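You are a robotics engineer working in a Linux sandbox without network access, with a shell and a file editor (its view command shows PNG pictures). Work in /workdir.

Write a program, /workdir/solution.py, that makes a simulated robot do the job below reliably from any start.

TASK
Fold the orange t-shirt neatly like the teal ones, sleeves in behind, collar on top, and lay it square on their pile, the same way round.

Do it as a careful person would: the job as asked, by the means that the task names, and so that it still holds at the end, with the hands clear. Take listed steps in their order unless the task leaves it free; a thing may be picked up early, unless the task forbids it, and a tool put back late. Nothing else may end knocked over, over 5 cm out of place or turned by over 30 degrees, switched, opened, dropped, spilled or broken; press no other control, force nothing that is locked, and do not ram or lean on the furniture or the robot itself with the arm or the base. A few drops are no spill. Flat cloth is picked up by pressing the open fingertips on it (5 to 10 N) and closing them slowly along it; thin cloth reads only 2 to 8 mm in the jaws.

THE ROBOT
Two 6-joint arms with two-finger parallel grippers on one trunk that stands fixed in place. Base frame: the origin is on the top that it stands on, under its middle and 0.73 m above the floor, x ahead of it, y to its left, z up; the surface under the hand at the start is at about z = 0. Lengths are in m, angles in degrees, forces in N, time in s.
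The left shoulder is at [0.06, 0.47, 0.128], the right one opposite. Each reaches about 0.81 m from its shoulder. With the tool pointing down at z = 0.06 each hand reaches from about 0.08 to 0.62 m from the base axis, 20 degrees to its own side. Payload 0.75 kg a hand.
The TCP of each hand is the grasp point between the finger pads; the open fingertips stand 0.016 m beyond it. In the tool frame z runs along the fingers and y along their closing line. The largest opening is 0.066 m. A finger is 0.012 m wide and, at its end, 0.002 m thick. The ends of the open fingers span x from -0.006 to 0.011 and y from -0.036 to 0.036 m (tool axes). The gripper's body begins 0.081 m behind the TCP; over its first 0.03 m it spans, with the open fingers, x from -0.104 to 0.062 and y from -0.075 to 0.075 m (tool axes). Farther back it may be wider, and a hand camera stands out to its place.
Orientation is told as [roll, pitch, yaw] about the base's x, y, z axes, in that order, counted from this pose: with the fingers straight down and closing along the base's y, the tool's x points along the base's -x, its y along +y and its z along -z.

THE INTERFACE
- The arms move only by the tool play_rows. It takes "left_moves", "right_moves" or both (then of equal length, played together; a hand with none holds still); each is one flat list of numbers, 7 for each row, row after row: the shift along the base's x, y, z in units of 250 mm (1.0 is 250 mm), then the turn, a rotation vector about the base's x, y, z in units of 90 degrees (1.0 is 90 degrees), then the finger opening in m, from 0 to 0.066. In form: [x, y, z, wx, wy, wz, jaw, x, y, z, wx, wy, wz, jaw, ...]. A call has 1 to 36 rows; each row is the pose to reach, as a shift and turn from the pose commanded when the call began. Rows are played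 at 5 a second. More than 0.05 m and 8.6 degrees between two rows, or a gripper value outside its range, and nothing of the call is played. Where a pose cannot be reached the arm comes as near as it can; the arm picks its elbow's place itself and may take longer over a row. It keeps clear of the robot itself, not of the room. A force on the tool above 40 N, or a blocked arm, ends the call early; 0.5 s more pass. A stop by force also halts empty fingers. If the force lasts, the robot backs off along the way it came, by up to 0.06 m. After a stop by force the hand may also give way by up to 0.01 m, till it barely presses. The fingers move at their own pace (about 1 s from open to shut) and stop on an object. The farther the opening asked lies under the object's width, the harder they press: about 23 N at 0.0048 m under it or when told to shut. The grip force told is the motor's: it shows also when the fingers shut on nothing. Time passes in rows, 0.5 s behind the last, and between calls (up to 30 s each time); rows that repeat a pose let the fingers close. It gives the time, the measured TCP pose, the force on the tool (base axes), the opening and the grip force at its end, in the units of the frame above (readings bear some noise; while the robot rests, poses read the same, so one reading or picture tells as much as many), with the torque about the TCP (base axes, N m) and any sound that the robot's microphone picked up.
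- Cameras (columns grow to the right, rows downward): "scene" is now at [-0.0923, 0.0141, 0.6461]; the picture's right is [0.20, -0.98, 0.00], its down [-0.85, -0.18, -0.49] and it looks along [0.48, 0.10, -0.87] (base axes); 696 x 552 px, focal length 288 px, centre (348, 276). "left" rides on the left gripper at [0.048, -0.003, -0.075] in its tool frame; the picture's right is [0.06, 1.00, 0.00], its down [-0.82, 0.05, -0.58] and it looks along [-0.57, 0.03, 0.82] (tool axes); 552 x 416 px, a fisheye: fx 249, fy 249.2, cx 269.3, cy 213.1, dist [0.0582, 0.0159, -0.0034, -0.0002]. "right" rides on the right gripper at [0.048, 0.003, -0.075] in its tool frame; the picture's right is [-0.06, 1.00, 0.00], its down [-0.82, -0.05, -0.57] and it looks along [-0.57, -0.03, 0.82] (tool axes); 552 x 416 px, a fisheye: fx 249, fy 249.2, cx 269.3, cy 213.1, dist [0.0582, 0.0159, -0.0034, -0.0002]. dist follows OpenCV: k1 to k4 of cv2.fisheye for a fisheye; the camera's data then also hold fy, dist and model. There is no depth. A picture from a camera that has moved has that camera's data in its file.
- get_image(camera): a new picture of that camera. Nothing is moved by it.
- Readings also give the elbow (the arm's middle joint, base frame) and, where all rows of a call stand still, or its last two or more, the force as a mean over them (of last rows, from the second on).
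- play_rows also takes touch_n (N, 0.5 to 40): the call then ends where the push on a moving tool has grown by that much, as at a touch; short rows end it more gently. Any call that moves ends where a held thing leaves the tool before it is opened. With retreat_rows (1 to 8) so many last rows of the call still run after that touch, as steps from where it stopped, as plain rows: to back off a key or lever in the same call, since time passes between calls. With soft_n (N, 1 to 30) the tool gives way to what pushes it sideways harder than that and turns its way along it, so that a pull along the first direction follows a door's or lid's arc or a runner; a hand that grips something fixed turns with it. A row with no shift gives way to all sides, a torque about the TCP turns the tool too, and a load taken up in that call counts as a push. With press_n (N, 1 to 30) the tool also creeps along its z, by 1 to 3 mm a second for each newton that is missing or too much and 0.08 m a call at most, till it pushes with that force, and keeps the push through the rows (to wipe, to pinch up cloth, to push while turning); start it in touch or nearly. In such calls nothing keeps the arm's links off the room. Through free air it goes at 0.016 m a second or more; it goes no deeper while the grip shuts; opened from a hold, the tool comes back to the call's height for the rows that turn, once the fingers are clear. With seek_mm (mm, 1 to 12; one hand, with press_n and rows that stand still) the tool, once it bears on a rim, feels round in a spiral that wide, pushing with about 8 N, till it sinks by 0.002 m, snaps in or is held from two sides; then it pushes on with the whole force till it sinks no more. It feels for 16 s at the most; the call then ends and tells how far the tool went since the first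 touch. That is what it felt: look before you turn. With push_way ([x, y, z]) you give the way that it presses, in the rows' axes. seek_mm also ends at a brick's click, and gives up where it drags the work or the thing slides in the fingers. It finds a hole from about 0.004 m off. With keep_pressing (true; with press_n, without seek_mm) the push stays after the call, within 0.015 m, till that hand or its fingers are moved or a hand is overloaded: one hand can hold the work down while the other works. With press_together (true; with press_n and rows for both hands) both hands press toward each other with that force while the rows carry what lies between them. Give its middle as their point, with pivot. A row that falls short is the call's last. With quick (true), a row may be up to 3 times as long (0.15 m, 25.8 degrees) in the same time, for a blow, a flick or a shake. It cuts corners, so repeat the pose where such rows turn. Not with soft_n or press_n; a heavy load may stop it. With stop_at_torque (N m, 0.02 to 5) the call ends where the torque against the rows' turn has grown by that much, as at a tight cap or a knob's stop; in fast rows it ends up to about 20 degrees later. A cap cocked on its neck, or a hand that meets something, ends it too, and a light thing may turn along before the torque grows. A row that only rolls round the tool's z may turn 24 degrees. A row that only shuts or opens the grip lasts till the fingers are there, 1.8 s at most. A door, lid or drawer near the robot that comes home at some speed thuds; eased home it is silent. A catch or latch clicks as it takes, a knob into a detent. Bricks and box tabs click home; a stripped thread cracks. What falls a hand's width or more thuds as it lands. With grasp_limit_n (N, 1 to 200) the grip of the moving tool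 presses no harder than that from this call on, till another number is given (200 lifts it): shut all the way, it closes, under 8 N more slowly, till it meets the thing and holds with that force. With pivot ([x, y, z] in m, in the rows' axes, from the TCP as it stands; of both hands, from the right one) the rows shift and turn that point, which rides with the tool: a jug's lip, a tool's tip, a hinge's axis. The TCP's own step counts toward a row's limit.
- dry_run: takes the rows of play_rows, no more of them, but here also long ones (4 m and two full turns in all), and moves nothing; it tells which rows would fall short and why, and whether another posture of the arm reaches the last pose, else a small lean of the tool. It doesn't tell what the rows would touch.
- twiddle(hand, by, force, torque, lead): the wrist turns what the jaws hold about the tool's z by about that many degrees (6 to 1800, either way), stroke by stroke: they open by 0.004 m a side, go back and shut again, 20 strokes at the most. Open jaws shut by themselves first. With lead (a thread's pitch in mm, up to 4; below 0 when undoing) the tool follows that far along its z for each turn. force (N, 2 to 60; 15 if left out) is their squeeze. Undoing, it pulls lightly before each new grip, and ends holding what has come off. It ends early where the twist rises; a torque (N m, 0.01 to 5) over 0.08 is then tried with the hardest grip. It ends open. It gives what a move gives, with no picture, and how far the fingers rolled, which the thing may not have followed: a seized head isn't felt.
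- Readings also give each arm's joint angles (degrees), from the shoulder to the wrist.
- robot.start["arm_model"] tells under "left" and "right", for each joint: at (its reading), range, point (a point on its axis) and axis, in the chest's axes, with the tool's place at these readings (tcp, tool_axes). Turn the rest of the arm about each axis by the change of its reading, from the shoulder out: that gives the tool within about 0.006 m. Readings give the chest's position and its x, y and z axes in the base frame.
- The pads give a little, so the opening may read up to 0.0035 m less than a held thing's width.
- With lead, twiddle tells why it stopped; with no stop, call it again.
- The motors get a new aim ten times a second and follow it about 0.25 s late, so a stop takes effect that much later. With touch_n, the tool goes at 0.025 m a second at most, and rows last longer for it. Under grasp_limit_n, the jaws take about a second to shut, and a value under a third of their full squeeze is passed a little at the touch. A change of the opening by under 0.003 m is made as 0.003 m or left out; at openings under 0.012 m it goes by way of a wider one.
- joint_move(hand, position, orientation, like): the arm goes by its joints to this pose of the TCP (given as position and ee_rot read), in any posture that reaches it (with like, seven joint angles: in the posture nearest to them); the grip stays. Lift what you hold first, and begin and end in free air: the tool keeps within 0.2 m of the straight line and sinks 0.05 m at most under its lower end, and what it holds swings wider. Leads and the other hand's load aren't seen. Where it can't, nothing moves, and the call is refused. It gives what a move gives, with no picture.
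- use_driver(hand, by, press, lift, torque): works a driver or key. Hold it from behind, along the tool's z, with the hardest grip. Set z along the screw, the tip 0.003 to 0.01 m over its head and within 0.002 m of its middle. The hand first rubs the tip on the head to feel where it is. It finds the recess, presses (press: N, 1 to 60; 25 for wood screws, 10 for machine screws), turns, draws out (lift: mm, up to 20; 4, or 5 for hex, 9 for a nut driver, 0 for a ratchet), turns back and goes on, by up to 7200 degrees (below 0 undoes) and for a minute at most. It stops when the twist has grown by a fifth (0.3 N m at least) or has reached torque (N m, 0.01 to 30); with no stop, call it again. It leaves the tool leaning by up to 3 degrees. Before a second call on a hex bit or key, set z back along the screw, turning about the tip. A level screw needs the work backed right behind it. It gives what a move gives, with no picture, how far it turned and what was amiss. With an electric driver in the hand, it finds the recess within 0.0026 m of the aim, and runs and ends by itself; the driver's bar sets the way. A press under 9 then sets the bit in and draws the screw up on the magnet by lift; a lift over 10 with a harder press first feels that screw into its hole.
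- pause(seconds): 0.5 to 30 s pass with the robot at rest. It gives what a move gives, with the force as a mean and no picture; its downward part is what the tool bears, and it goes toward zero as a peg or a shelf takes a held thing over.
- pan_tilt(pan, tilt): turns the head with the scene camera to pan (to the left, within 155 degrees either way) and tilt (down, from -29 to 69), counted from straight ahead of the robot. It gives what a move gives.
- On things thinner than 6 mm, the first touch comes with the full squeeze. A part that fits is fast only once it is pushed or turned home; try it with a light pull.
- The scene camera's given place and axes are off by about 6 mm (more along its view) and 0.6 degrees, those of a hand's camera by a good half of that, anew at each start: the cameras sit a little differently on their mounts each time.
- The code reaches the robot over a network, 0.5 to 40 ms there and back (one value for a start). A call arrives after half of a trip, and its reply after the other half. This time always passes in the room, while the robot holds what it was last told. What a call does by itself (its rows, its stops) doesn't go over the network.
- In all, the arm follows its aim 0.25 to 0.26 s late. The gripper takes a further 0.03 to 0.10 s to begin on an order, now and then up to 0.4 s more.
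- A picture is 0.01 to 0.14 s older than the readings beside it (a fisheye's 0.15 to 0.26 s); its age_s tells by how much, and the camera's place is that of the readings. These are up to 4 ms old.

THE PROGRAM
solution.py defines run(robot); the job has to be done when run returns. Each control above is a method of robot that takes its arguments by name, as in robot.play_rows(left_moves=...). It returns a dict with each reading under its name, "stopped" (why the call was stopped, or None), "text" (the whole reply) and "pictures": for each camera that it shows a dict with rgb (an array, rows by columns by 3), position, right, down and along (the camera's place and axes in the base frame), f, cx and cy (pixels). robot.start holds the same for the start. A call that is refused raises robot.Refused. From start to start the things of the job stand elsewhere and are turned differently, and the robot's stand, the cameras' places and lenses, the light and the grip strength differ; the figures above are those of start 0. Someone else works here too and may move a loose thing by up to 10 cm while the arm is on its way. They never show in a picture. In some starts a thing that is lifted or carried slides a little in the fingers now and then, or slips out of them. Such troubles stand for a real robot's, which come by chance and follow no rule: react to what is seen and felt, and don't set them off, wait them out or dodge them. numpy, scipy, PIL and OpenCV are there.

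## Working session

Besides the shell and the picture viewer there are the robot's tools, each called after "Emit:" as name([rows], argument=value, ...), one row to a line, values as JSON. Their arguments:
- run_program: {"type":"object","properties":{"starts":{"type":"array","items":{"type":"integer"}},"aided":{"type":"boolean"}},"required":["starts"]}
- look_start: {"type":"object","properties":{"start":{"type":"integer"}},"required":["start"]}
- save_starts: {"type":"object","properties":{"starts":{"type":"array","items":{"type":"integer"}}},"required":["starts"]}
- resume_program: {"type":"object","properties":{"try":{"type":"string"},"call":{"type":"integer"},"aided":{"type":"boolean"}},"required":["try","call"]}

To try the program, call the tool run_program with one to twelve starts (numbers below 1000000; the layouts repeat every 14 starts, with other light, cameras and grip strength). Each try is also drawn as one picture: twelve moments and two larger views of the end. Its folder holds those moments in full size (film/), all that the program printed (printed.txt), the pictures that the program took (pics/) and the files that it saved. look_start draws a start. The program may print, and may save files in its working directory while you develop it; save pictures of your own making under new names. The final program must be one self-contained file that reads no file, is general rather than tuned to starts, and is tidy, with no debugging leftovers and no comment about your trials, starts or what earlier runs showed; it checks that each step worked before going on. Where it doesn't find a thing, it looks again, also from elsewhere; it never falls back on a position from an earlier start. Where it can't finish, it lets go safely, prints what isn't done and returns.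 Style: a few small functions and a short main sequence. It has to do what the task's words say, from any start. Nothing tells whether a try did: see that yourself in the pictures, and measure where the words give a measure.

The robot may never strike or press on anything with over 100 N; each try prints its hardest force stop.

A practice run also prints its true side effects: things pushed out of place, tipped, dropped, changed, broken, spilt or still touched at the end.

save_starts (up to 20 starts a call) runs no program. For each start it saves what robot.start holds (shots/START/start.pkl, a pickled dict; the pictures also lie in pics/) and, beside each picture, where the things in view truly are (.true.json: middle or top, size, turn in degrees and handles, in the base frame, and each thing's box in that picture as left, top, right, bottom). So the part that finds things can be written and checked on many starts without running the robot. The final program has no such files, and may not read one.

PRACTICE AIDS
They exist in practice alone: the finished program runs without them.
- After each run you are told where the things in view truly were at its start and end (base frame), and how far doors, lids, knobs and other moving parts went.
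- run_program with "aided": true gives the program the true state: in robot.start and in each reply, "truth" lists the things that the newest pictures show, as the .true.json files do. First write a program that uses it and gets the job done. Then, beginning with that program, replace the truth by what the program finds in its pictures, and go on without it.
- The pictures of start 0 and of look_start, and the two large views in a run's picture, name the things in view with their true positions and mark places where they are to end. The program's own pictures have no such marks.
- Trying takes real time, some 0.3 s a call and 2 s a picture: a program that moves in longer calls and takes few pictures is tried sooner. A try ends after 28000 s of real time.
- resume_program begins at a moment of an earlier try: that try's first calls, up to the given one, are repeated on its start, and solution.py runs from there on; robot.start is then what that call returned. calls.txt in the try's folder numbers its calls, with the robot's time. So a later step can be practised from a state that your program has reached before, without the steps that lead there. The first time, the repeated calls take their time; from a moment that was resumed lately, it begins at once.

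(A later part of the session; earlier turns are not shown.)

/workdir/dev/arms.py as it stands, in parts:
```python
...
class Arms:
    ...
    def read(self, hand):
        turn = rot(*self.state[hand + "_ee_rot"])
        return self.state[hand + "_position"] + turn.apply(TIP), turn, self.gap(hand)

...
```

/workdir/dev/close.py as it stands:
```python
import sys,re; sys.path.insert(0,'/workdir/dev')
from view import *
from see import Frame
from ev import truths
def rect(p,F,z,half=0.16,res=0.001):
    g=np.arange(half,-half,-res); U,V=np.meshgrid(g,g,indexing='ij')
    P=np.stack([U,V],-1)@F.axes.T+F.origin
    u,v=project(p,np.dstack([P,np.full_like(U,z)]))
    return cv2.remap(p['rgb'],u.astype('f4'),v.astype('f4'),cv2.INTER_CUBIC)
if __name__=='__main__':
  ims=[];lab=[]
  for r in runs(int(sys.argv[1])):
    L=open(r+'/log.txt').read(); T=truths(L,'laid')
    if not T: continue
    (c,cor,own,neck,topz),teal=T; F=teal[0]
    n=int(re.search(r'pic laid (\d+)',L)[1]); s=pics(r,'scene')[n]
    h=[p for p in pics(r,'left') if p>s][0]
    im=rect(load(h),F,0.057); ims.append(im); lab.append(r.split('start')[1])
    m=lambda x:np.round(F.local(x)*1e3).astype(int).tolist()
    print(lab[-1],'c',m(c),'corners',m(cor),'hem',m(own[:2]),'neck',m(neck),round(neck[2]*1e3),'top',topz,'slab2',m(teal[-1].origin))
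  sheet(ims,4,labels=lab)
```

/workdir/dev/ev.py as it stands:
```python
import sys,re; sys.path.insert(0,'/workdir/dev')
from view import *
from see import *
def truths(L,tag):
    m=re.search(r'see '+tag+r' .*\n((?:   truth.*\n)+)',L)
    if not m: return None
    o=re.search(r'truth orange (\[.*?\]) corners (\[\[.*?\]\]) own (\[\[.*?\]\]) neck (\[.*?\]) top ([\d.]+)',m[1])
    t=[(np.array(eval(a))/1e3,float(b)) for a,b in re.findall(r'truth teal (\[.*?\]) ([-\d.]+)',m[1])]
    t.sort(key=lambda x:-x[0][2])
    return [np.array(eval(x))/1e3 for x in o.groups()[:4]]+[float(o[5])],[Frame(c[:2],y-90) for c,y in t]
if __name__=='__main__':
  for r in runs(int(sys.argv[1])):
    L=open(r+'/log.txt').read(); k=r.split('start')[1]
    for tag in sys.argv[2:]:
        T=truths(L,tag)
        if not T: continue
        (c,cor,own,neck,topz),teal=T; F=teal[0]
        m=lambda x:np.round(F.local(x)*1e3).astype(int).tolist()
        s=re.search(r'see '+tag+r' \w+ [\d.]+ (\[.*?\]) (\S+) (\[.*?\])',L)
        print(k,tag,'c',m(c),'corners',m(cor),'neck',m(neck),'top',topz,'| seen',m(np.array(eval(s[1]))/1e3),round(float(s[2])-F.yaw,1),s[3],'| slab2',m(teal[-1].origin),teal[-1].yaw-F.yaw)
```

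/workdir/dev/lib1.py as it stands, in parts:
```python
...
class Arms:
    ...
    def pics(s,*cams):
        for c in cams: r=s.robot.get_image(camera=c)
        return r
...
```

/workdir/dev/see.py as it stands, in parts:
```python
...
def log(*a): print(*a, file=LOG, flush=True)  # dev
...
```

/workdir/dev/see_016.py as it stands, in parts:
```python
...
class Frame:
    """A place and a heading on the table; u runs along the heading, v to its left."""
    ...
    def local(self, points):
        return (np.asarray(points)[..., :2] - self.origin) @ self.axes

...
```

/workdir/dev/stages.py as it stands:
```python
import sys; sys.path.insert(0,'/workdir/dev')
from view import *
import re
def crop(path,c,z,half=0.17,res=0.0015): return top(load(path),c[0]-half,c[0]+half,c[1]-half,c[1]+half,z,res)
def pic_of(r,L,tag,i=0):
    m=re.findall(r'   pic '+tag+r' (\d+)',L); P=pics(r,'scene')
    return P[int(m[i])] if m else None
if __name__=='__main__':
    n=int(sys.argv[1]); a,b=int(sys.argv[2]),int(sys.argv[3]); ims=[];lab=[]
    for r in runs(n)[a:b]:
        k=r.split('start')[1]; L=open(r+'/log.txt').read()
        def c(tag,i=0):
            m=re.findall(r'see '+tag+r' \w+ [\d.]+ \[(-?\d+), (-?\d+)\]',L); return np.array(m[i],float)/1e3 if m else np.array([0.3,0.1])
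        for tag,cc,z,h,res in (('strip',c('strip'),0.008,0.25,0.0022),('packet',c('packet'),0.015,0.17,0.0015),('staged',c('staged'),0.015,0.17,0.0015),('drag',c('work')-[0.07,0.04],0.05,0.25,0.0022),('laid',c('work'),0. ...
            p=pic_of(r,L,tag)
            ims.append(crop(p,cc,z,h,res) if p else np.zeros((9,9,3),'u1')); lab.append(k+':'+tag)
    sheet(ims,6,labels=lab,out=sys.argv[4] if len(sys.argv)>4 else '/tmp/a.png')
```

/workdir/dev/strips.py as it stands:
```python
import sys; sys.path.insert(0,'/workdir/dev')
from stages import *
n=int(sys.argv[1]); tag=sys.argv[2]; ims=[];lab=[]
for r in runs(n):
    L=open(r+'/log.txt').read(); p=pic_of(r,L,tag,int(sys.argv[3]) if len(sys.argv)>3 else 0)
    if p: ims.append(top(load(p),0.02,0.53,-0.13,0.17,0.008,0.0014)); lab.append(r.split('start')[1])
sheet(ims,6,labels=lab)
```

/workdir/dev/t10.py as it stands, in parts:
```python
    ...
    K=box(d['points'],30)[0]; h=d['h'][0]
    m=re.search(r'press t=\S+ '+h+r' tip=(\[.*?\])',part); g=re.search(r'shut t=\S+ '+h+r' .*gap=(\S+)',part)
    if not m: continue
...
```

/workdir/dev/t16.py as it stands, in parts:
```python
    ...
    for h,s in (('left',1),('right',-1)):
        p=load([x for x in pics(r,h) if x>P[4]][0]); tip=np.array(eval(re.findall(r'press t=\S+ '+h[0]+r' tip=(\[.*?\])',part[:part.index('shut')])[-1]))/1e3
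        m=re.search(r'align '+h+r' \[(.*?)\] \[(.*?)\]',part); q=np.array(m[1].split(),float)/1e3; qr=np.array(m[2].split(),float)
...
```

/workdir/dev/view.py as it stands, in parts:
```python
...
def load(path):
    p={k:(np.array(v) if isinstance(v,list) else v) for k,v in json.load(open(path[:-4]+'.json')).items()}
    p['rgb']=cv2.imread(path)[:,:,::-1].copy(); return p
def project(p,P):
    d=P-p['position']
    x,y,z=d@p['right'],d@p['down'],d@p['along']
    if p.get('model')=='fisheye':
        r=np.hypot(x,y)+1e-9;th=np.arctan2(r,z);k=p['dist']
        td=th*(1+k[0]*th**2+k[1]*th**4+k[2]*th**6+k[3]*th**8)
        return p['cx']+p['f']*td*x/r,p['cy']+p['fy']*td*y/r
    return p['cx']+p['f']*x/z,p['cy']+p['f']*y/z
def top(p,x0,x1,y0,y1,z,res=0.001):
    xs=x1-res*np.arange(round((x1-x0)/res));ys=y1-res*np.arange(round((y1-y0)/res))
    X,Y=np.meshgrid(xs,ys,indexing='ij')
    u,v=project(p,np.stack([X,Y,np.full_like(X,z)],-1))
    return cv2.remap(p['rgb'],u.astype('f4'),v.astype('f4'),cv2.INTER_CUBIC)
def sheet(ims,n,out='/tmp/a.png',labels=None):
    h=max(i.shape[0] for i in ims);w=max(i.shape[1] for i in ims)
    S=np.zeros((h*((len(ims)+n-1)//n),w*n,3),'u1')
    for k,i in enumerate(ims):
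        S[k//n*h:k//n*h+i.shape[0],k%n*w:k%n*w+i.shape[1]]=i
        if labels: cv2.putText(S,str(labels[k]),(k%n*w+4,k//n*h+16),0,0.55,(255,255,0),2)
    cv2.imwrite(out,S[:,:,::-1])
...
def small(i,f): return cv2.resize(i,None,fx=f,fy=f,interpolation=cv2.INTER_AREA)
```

```bash
cd /workdir; python3 dev/strips.py 18 strip; cp /tmp/a.png /tmp/b.png; python3 dev/close.py 18; for k in 76 77 78 79 80 81 82 83 84 85 86 88; do echo $k $(grep -E "collar tip|  print|beyond|astray [1-9]|ALIGN|!!" runs/018_start$k/log.txt | cut -c1-60 | tr -s ' ' | tr '\n' ';'); done
```

```text
76 c [20, 4] corners [[119, 85], [-79, 97], [-85, -85], [109, -90]] hem [[-78, -6], [-78, 40]] neck [-90, 7] 50 top 0.075 slab2 [5, 8]
77 c [13, -1] corners [[113, 76], [-97, 76], [-93, -91], [111, -80]] hem [[-81, -22], [-85, 42]] neck [-100, -22] 45 top 0.074 slab2 [5, 9]
78 c [14, 14] corners [[117, 90], [-77, 123], [-85, -80], [110, -75]] hem [[-88, -12], [-84, 45]] neck [-99, 30] 49 top 0.075 slab2 [4, 9]
79 c [14, 5] corners [[107, 91], [-93, 87], [-80, -96], [120, -69]] hem [[-88, -20], [-82, 41]] neck [-95, -8] 50 top 0.073 slab2 [6, 9]
80 c [13, 12] corners [[120, 82], [-95, 101], [-96, -79], [106, -77]] hem [[-81, -3], [-77, 45]] neck [-100, 12] 44 top 0.069 slab2 [3, 9]
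81 c [5, 8] corners [[101, 100], [-110, 97], [-96, -89], [111, -68]] hem [[-72, -15], [-78, 28]] neck [-115, 10] 42 top 0.072 slab2 [6, 10]
82 c [22, 14] corners [[112, 96], [-69, 116], [-77, -80], [112, -75]] hem [[-81, -1], [-73, 32]] neck [-89, 11] 50 top 0.075 slab2 [4, 8]
83 c [14, 9] corners [[111, 94], [-82, 105], [-84, -95], [114, -71]] hem [[-86, -36], [-83, 38]] neck [-99, 7] 48 top 0.071 slab2 [5, 9]
85 c [20, 12] corners [[119, 90], [-78, 113], [-76, -78], [108, -70]] hem [[-82, -15], [-68, -2]] neck [-90, 27] 49 top 0.077 slab2 [6, 8]
86 c [20, 2] corners [[107, 88], [-66, 110], [-80, -107], [119, -81]] hem [[-85, -13], [-67, 58]] neck [-89, -38] 51 top 0.077 slab2 [4, 9]
88 c [11, 16] corners [[115, 88], [-86, 117], [-104, -54], [101, -71]] hem [[-82, 5], [-82, 59]] neck [-101, 30] 43 top 0.073 slab2 [7, 8]
76 beyond 175; collar tip 2; beyond -4; beyond 169; collar tip -14; beyond 12; print [-5, -3] 0.36; print [-8, -6] 0.72;
77 beyond 174; astray 14 200; beyond 173; astray 24 209; beyond 174; collar tip 7; beyond 8; beyond 161; collar tip -10; beyond 13; astray 2 147; print [5, 5] 0.55; print [4, -4] 0.56;
78 beyond 173; astray 5 181; collar tip 3; beyond 5; beyond 167; astray 2 152; collar tip -2; beyond 19; print [0, 10] 0.71; print [-9, 1] 0.73;
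79 beyond 171; collar tip 5; beyond 2; beyond 162; astray 10 133; beyond 162; collar tip 1; beyond 2; astray 1 148; print [4, 2] 0.68; print [4, -2] 0.56; ALIGN FAILED right;
80 beyond 173; collar tip 16; beyond 3; beyond 164; collar tip -8; beyond 14; print [4, 10] 0.47; print [-4, -10] 0.7;
81 beyond 171; astray 9 168; beyond 171; astray 3 165; collar tip 6; beyond 5; beyond 161; collar tip -3; beyond 10; print [-20, 8] 0.63; print [-20, 0] 0.47;
82 beyond 172; collar tip 4; beyond 1; beyond 165; collar tip -4; beyond 2; astray 3 153; print [-7, -2] 0.82; print [-3, -10] 0.63;
83 beyond 170; collar tip 3; beyond 12; beyond 163; collar tip 7; beyond 18; print [-7, 5] 0.85; print [-6, 0] 0.59;
84 beyond 171; collar tip 4; beyond 16; beyond 163; collar tip -9; beyond 8; print [-1, -1] 0.56; print [2, 10] 0.44;
85 beyond 173; collar tip -11; beyond 4; beyond 171; collar tip 1; beyond 1; astray 5 149; print [-1, 5] 0.55; print [4, -1] 0.61;
86 beyond 173; collar tip 10; beyond 0; beyond 160; collar tip -20; beyond 11; print [-6, 5] 0.78; print [-7, -8] 0.72;
88 beyond 172; collar tip 12; beyond -8; beyond 164; collar tip 6; beyond 9; astray 3 147; print [5, -3] 0.47; print [1, -3] 0.41;
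```

View /tmp/a.png

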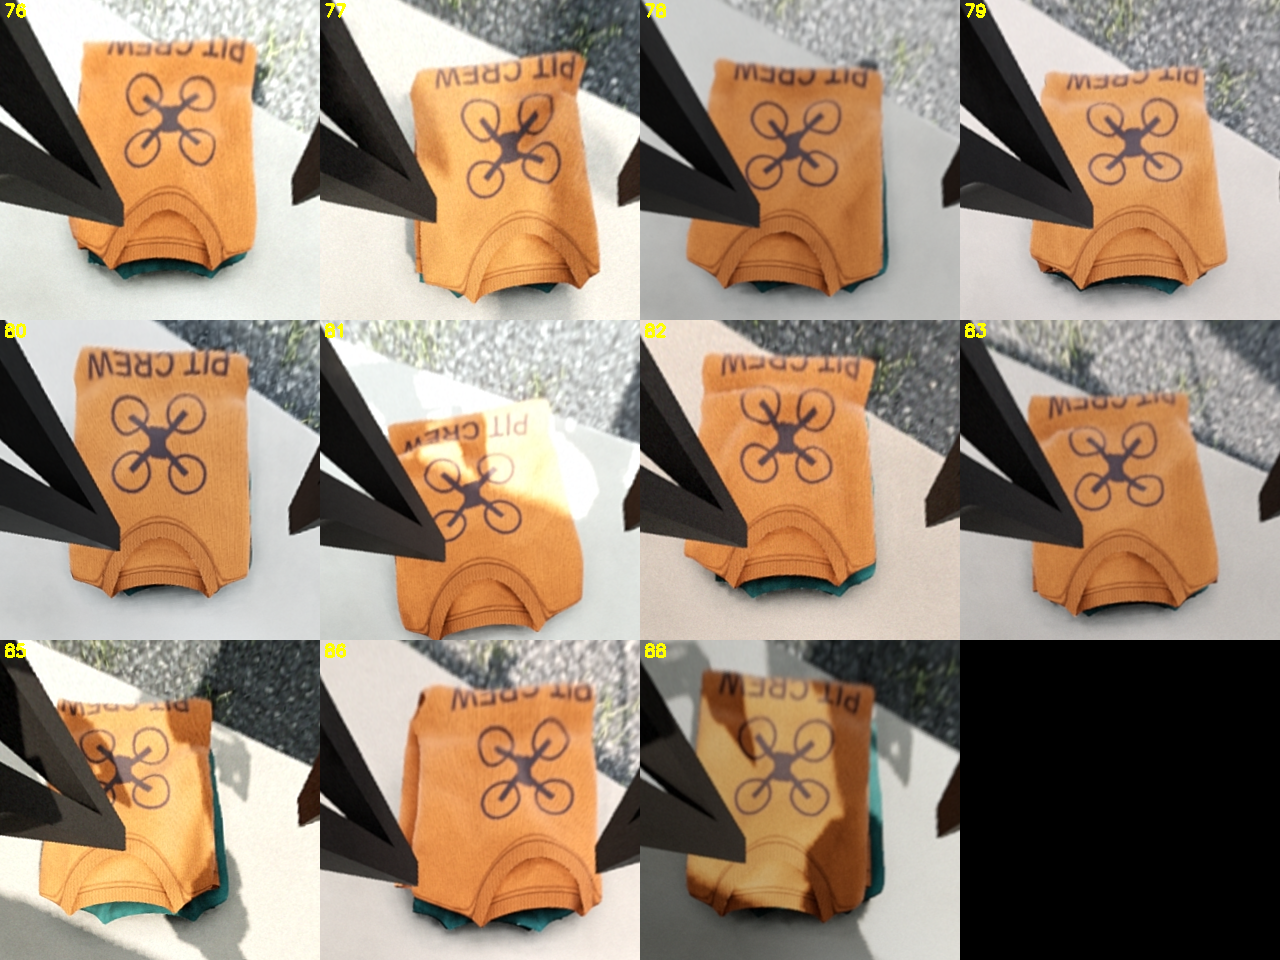

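View /tmp/b.png

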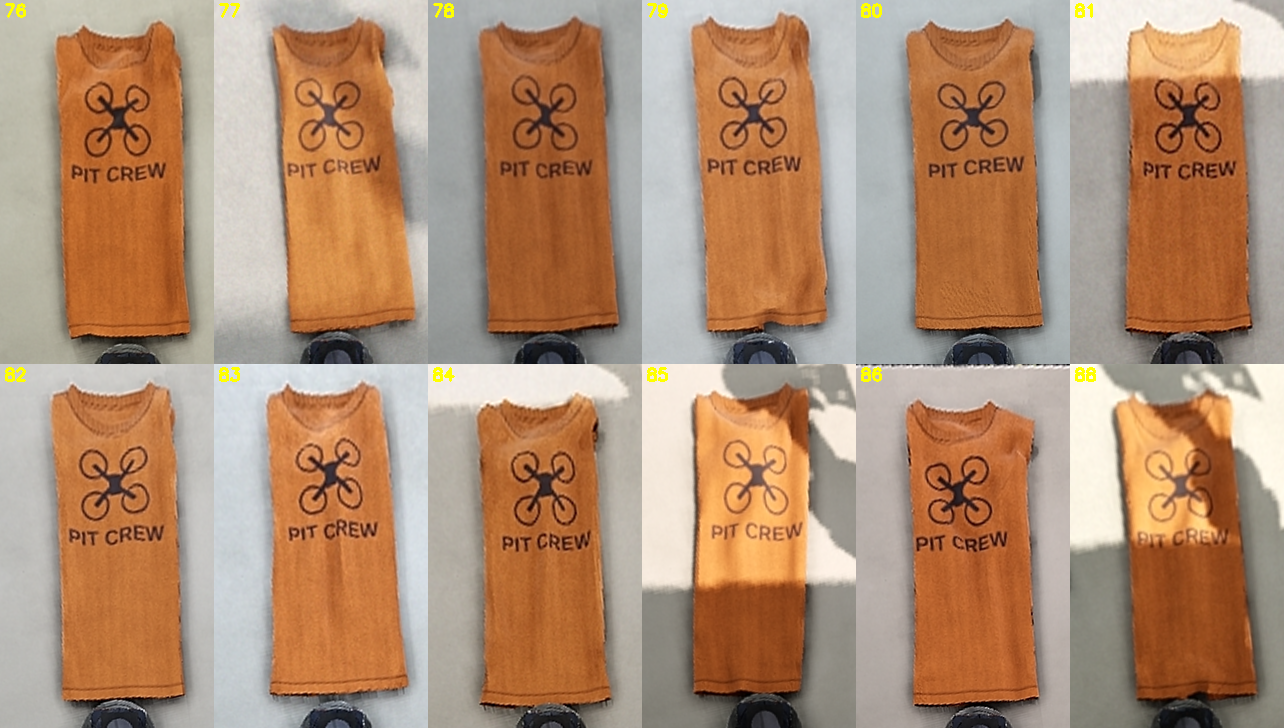

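```bash
cd /workdir && sed -n '/see staged/,$p' runs/018_start84/log.txt | grep -vE "truth teal|pic " | head -32 | cut -c1-220; echo; sed -n '/see laid/,$p' runs/018_start85/log.txt | grep -vE "truth orange|pic " | cut -c1-200; echo;  sed -n '1,/see strip/p' runs/018_start86/log.txt | grep -E "align|collar tip|press|shut|down" | cut -c1-150
python3 - <<'E'
import sys; sys.path.insert(0,'/workdir/dev')
from stages import *
ims=[]
r='/workdir/runs/018_start77'; P=pics(r,'scene'); ims.append(top(load(P[6]),0.0,0.55,-0.35,0.35,0.003,0.0017))
r='/workdir/runs/018_start84'; L=open(r+'/log.txt').read(); s=pic_of(r,L,'staged')
ims+=[small(load([x for x in pics(r,h) if x>s][0])['rgb'],0.78) for h in ('left','right')]
r='/workdir/runs/018_start86'
ims+=[small(load(pics(r,'left')[1])['rgb'],0.78),small(load(pics(r,'right')[2])['rgb'],0.78)]
ims.append(top(load(pics(r,'scene')[5]),0.0,0.55,-0.35,0.35,0.003,0.0017))
sheet(ims,3)
E
```

```text
see staged orange 92.2 [125, -148] 31.7 [232, 175] fill 0.925 collar -12
   truth orange [147, -135, 15] corners [[178, -21, 24], [-3, -139, 7], [106, -270, 6], [258, -156, 26]] own [[201, -175, 2], [169, -110, 1], [145, -178, 17], [119, -158, 20]] neck [39, -197, 2] top 0.046
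  astray 0 88
  align hand [-2.9  9.5  0.7] [-0.9  5.9 -1. ] [1.8 3.2] 95
  align hand [-6.7  5.  -8.3] [-9.7 -2.6  3. ] [2.1 4. ] 128
press t=98.4 l tip=[191, -43, 15] aim=[190, -43, 2] rot=[-1.2, -27.9, -58.0] F=[0.0, -1.5, 6.2] gap=0.065 gf=0.0
press t=98.4 r tip=[260, -148, 10] aim=[261, -148, 2] rot=[1.3, -27.5, 121.9] F=[0.8, 0.4, 2.7] gap=0.065 gf=0.1
press t=99.1 l tip=[191, -46, 13] aim=[190, -43, -4] rot=[-1.6, -28.5, -57.7] F=[1.0, -0.2, 11.4] gap=0.065 gf=0.0
press t=99.1 r tip=[260, -148, 9] aim=[261, -148, -6] rot=[0.7, -27.9, 122.2] F=[-2.2, -6.8, 19.1] gap=0.0635 gf=0.1
press t=99.8 l tip=[191, -46, 13] aim=[190, -43, -5] rot=[-1.7, -28.7, -57.6] F=[0.2, -0.4, 11.9] gap=0.065 gf=0.0
press t=99.8 r tip=[260, -148, 9] aim=[261, -148, 0] rot=[0.9, -28.0, 122.0] F=[-3.8, -5.3, 14.2] gap=0.064 gf=0.1
shut t=102.7 l tip=[189, -47, 13] aim=[190, -43, 2] rot=[-1.5, -28.6, -58.3] F=[0.8, -3.4, 9.6] gap=0.004 gf=33.1
shut t=102.7 r tip=[260, -150, 9] aim=[261, -148, 8] rot=[2.1, -27.5, 120.8] F=[1.3, 0.5, 0.3] gap=0.0018 gf=33.5
press t=105.2 l tip=[190, -44, 14] aim=[190, -43, 2] rot=[-1.2, -28.0, -58.0] F=[-0.5, -0.9, 7.0] gap=0.066 gf=0.0
press t=105.2 r tip=[261, -149, 10] aim=[261, -148, 2] rot=[1.2, -27.3, 121.6] F=[1.8, 0.5, 2.9] gap=0.0655 gf=0.0
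press t=105.9 l tip=[190, -46, 13] aim=[190, -43, -6] rot=[-1.7, -28.9, -57.8] F=[0.3, -1.7, 11.4] gap=0.0658 gf=0.1
press t=105.9 r tip=[262, -149, 9] aim=[261, -148, -6] rot=[0.7, -27.6, 121.8] F=[-2.2, -8.7, 21.6] gap=0.064 gf=0.1
press t=106.6 l tip=[191, -48, 13] aim=[190, -43, -9] rot=[-1.9, -29.2, -57.6] F=[0.0, -0.7, 14.1] gap=0.066 gf=0.0
press t=106.6 r tip=[261, -149, 9] aim=[261, -148, 0] rot=[0.8, -27.7, 121.8] F=[-2.8, -6.7, 11.5] gap=0.0645 gf=0.1
shut t=109.5 l tip=[186, -48, 13] aim=[190, -43, -1] rot=[-1.8, -28.9, -58.2] F=[-0.8, -0.9, 10.8] gap=0.008 gf=5.4
shut t=109.5 r tip=[260, -151, 9] aim=[261, -148, 8] rot=[1.9, -27.4, 121.3] F=[-0.8, -0.8, -1.1] gap=0.0015 gf=33.1
press t=111.9 r tip=[261, -149, 10] aim=[261, -148, 2] rot=[1.2, -27.3, 121.5] F=[1.6, 0.5, 3.4] gap=0.0655 gf=0.0
press t=112.6 r tip=[261, -149, 9] aim=[261, -148, -6] rot=[0.7, -27.6, 121.8] F=[-1.3, -9.6, 21.4] gap=0.064 gf=0.1
shut t=115.5 r tip=[266, -147, 9] aim=[261, -148, 1] rot=[0.5, -27.8, 121.4] F=[5.0, 1.4, 5.2] gap=0.0015 gf=32.7
TROUBLE lay_on_pile the fingers did not get hold of the cloth
see staged orange 121.7 [136, -145] 34.6 [228, 180] fill 0.912 collar -12
   truth orange [154, -132, 15] corners [[179, -16, 14], [7, -138, 7], [119, -268, 8], [264, -148, 32]] own [[210, -170, 2], [170, -107, 1], [154, -177, 17], [126, -158, 21]] neck [52, -195, 2] top 0.043
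  astray 0 86
  align hand [-0.2  7.3  4.4] [-0.9  5.8 -1.1] [1.7 3.2] 109
  align hand [-2.7 -1.1 -3.6] [-7.5 -1.2  1.6] [2.3 4.8] 125
press t=127.9 l tip=[188, -38, 14] aim=[189, -38, 2] rot=[-1.2, -28.1, -55.3] F=[-1.0, -0.6, 7.6] gap=0.0638 gf=0.1
press t=127.9 r tip=[265, -138, 10] aim=[265, -135, 2] rot=[1.2, -27.3, 124.3] F=[1.4, -0.1, 3.1] gap=0.066 gf=0.1

see laid orange 131.4 [361, -15] 23.8 [234, 173] fill 0.886 collar -8
   truth teal [349, -40, 31] 116.0
   truth teal [351, -30, 10] 116.0
  laid [11, 15, -4024]
see back orange 136.4 [361, -15] 23.8 [234, 173] fill 0.884 collar -8
   truth teal [349, -40, 31] 116.0
   truth teal [351, -30, 10] 116.0
  home [158, 403, -6416] clearance 18
  push right u [-29, -28, -24, -20, -16, -12, -8, -5, -3] yaws [28, 20, 14, 8, 3, 0, -3, -5, -5] from [357, -34] goal [336, 182]
  astray 0 90
  align hand [13.2 -5.  -2.9] [-2.2  8.2 -3.3] [1.1 1.8] 74
low t=141.9 r tip=[379, -160, 7] aim=[379, -158, 0] rot=[1.2, -20.6, 117.6] F=[1.4, 0.7, 3.3] gap=0.0641 gf=0.2
pushed t=146.2 r tip=[312, 92, 17] aim=[311, 97, 12] rot=[1.0, -20.3, 84.1] F=[-4.5, -11.9, 3.6] gap=0.0641 gf=0.1
see mid orange 149.8 [365, 197] -9.3 [221, 171] fill 0.915 collar 0
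   truth teal [347, 180, 31] 79.0
   truth teal [349, 186, 10] 81.0
  home [-63, 208, 26634] clearance 18
  push left u [10, 10, 11, 12, 12, 13, 14, 15, 16] yaws [-5, -3, 0, 3, 6, 10, 13, 17, 21] from [352, 183] goal [326, 402]
  astray 0 90
  align hand [14.4  3.   5.2] [-0.9  2.  -1.8] [0.7 1.2] 67
low t=154.8 l tip=[338, 51, 9] aim=[336, 49, 0] rot=[-0.4, -17.2, 84.5] F=[3.8, -7.2, 16.1] gap=0.0649 gf=0.4
pushed t=159.1 l tip=[356, 321, 6] aim=[359, 321, 8] rot=[0.3, -18.5, 110.7] F=[7.0, -5.1, -1.1] gap=0.0649 gf=0.1
see end orange 163.8 [357, 424] 12.2 [219, 168] fill 0.919 collar -2
   truth teal [347, 409, 31] 100.0
   truth teal [347, 404, 10] 101.0
  home [-42, 1, 5172] clearance 18

  align hand [2.1 3.  0.4] [-0.8  0.3  0.6] [0.6 0.9] 173
  align hand [-2.9  1.9  1.3] [-1.1  0.6 -4.4] [0.6 0.9] 146
  collar tip 10
press t=7.5 l tip=[423, 78, 6] aim=[422, 76, -7] rot=[-0.8, -36.0, 3.2] F=[-0.6, -0.7, 9.4] gap=0.0473 gf=0.3
press t=7.5 r tip=[100, 68, -2] aim=[101, 69, -7] rot=[0.5, 14.1, 3.2] F=[0.6, 2.9, 3.7] gap=0.0469 gf=0.0
press t=8.2 l tip=[424, 77, 6] aim=[422, 76, -10] rot=[-0.7, -36.3, 2.9] F=[-2.4, 2.9, 13.2] gap=0.0476 gf=0.4
press t=8.2 r tip=[100, 70, -3] aim=[101, 69, -15] rot=[1.1, 14.4, 3.1] F=[1.3, 6.0, 14.7] gap=0.0473 gf=1.3
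shut t=10.6 l tip=[424, 76, 6] aim=[422, 76, -2] rot=[-1.0, -36.2, 2.9] F=[1.1, -1.1, 8.2] gap=0.0034 gf=30.7
shut t=10.6 r tip=[100, 69, -3] aim=[101, 69, -8] rot=[0.9, 14.6, 3.2] F=[0.0, 0.6, 6.1] gap=0.0034 gf=33.0
down t=15.1 l tip=[421, 105, 9] aim=[425, 106, 15] rot=[0.6, -34.9, 2.5] F=[2.4, -7.8, 0.6] gap=0.0034 gf=30.4
down t=15.1 r tip=[98, 92, 13] aim=[95, 98, 15] rot=[-0.1, 14.3, 2.8] F=[-1.1, -14.1, -0.5] gap=0.0034 gf=33.6
  align hand [-1.2 11.6 -1.9] [0.6 0.3 1.5] [0.7 1. ] 200
  align hand [ 2.6  4.6 -4.7] [ 0.9 -0.7 -5.7] [0.6 0.9] 182
  collar tip -20
press t=29.7 r tip=[420, -31, 8] aim=[418, -28, -7] rot=[0.4, -36.3, -0.8] F=[-4.7, -8.3, 12.6] gap=0.0486 gf=0.8
press t=29.7 l tip=[104, -45, 1] aim=[105, -46, -7] rot=[-0.4, 14.3, -1.4] F=[-0.3, 0.1, 5.3] gap=0.0476 gf=0.0
press t=31.0 r tip=[421, -29, 8] aim=[418, -28, -6] rot=[0.6, -36.5, -0.8] F=[-2.8, -5.7, 10.7] gap=0.0479 gf=0.0
press t=31.0 l tip=[104, -48, 0] aim=[105, -46, -14] rot=[-1.3, 14.4, -1.5] F=[1.6, -4.0, 15.2] gap=0.0476 gf=0.0
shut t=33.3 r tip=[420, -29, 7] aim=[418, -28, 1] rot=[0.5, -36.2, -1.1] F=[-0.6, -2.1, 6.4] gap=0.0027 gf=32.6
shut t=33.3 l tip=[105, -49, 1] aim=[105, -46, -7] rot=[-1.6, 14.4, -1.4] F=[0.0, -2.2, 10.4] gap=0.0031 gf=32.8
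down t=37.9 l tip=[101, -65, 15] aim=[100, -71, 15] rot=[0.0, 14.4, -1.1] F=[-2.4, 12.4, -1.2] gap=0.0031 gf=32.8
down t=37.9 r tip=[417, -52, 10] aim=[422, -53, 15] rot=[-0.6, -35.0, -0.6] F=[3.6, 9.1, 3.8] gap=0.0027 gf=32.9
```

View /tmp/a.png

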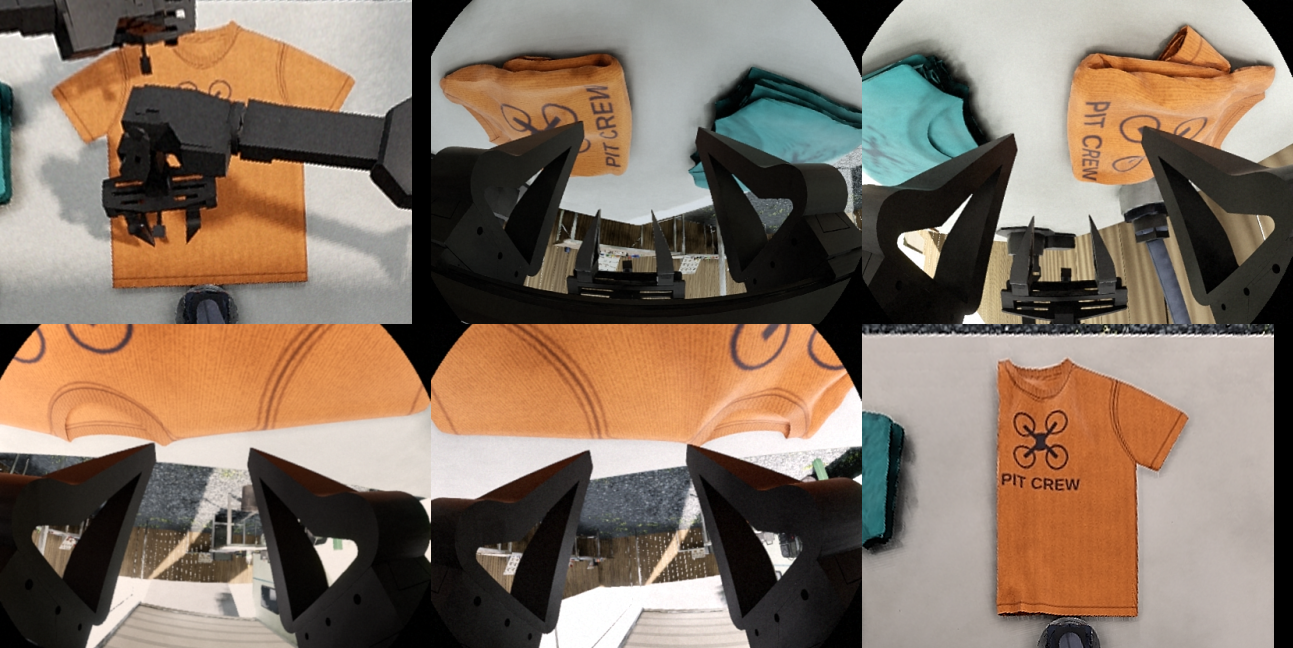

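```bash
cd /workdir && cat > dev/t17.py <<'E'
import sys,re; sys.path.insert(0,'/workdir/dev')
from stages import *
from see_016 import Frame
ims=[];lab=[]
for name in sys.argv[1:]:
    r='/workdir/runs/'+name; L=open(r+'/log.txt').read(); s=pic_of(r,L,'staged'); part=L[L.index('see staged'):]
    m=re.match(r'see staged \w+ [\d.]+ (\[.*?\]) (\S+)',part); F=Frame(np.array(eval(m[1]))/1e3,float(m[2]))
    g=np.arange(0.16,-0.16,-0.001); U,V=np.meshgrid(g+0.03,g,indexing='ij'); W=np.stack([U,V],-1)@F.axes.T+F.origin
    def rect(p): 
        u,v=project(p,np.dstack([W,np.full_like(U,0.012)])); return cv2.remap(p['rgb'],u.astype('f4'),v.astype('f4'),cv2.INTER_CUBIC)
    for h in ('left','right'):
        im=rect(load([x for x in pics(r,h) if x>s][0])); tip=np.array(eval(re.findall(r'press t=\S+ '+h[0]+r' tip=(\[.*?\])',part)[0]))/1e3
        u,v=F.local(tip)
        for d in (-0.033,0.033): cv2.line(im,(int((0.16-v-0.007)*1e3),int((0.19-u-d)*1e3)),(int((0.16-v+0.007)*1e3),int((0.19-u-d)*1e3)),(0,0,255),2)
        ims.append(im); lab.append(name[-2:]+h[0]+' '+re.findall(r'shut t=\S+ '+h[0]+r' .*gap=(\S+)',part)[0])
sheet(ims,4,labels=lab)
E
python3 dev/t17.py 018_start84 016_start67 018_start79 018_start85; for k in 76 77 78 79 80 81 82 83 84 85 86 88; do echo $k $(sed -n '/see staged/,/see held/p' runs/018_start$k/log.txt | grep -E "^shut|align" | head -8| sed -E 's/shut t=\S+ (.).*gap=(\S+).*/\1 \2/; s/align hand//' | tr -s ' '); done
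```

```text
76 [-5.3 -4.9 -0.4] [0.4 7.2 0.8] [1.6 2.6] 127 [-5.4 -2.7 0.8] [-3.7 5.1 -0.3] [1.6 4.9] 186 l 0.0072 r 0.0055
77 [ 5.6 8.6 -2.6] [1.3 4.4 1.9] [1.1 2.7] 87 [ 5.8 7.8 -2. ] [-7. 3.7 2.6] [1.6 3. ] 175 l 0.0078 r 0.0071
78 [-2.7 5.2 3.3] [-1.3 3.5 0.7] [1. 1.9] 91 [ 6.6 4.8 -4.3] [-7. 1.2 0.4] [1. 2.1] 112 l 0.0065 r 0.0073
79 [ 4.8 13.7 1.9] [2.3 2.5 0.3] [1.1 2.2] 114 [ 2.7 8.8 -3.1] [-7.7 -0.4 1.5] [1.9 3.5] 124 l 0.0085 r 0.0065
80 [0.3 3.5 1.4] [ 0.2 -1.1 1.4] [1. 5.2] 107 [ 6.4 8.5 -1.6] [-5.3 -0.7 0.1] [1. 2.5] 107 l 0.0074 r 0.0053
81 [15.4 13.8 -7.6] [ 4.8 4.9 -3.3] [1.3 1.6] 88 [14.5 4.5 -6.6] [-8.8 1.9 1.2] [1.3 2.8] 109 l 0.007 r 0.0066
82 [5.1 0.2 0.2] [-2.8 5.9 -0.1] [1.6 3.4] 125 [ 3.1 8.8 -6.2] [-9.2 -0. 2.6] [1.7 4. ] 129 l 0.0081 r 0.0074
83 [-1. 1.8 0.1] [-2. 2.3 -3.2] [1.3 2.2] 111 [-6. 14.4 -8.3] [-5.3 -1.6 0.6] [1.1 2.2] 137 l 0.008 r 0.0072
84 [-2.9 9.5 0.7] [-0.9 5.9 -1. ] [1.8 3.2] 95 [-6.7 5. -8.3] [-9.7 -2.6 3. ] [2.1 4. ] 128 l 0.004 r 0.0018 l 0.008 r 0.0015 r 0.0015 [-0.2 7.3 4.4] [-0.9 5.8 -1.1] [1.7 3.2] 109
85 [-11.5 -3.4 4.2] [-1. 0.2 -2.4] [0.9 1.8] 98 [13.5 5.5 -0.2] [-5.6 4.1 -0.7] [0.8 1.5] 97 l 0.0072 r 0.0072
86 [ 7.7 -0.2 -3.3] [0.8 5.9 0.9] [1. 1.6] 100 [-7.7 4.2 3.6] [-2.7 4.2 -3. ] [1. 1.8] 124 l 0.0075 r 0.0071
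88 [ 0.9 10.8 0.9] [2.2 6.1 0.1] [1.2 2.5] 81 [ 6.2 4.2 -2.6] [-6. 0.5 1.4] [0.9 1.5] 94 l 0.007 r 0.0084
```

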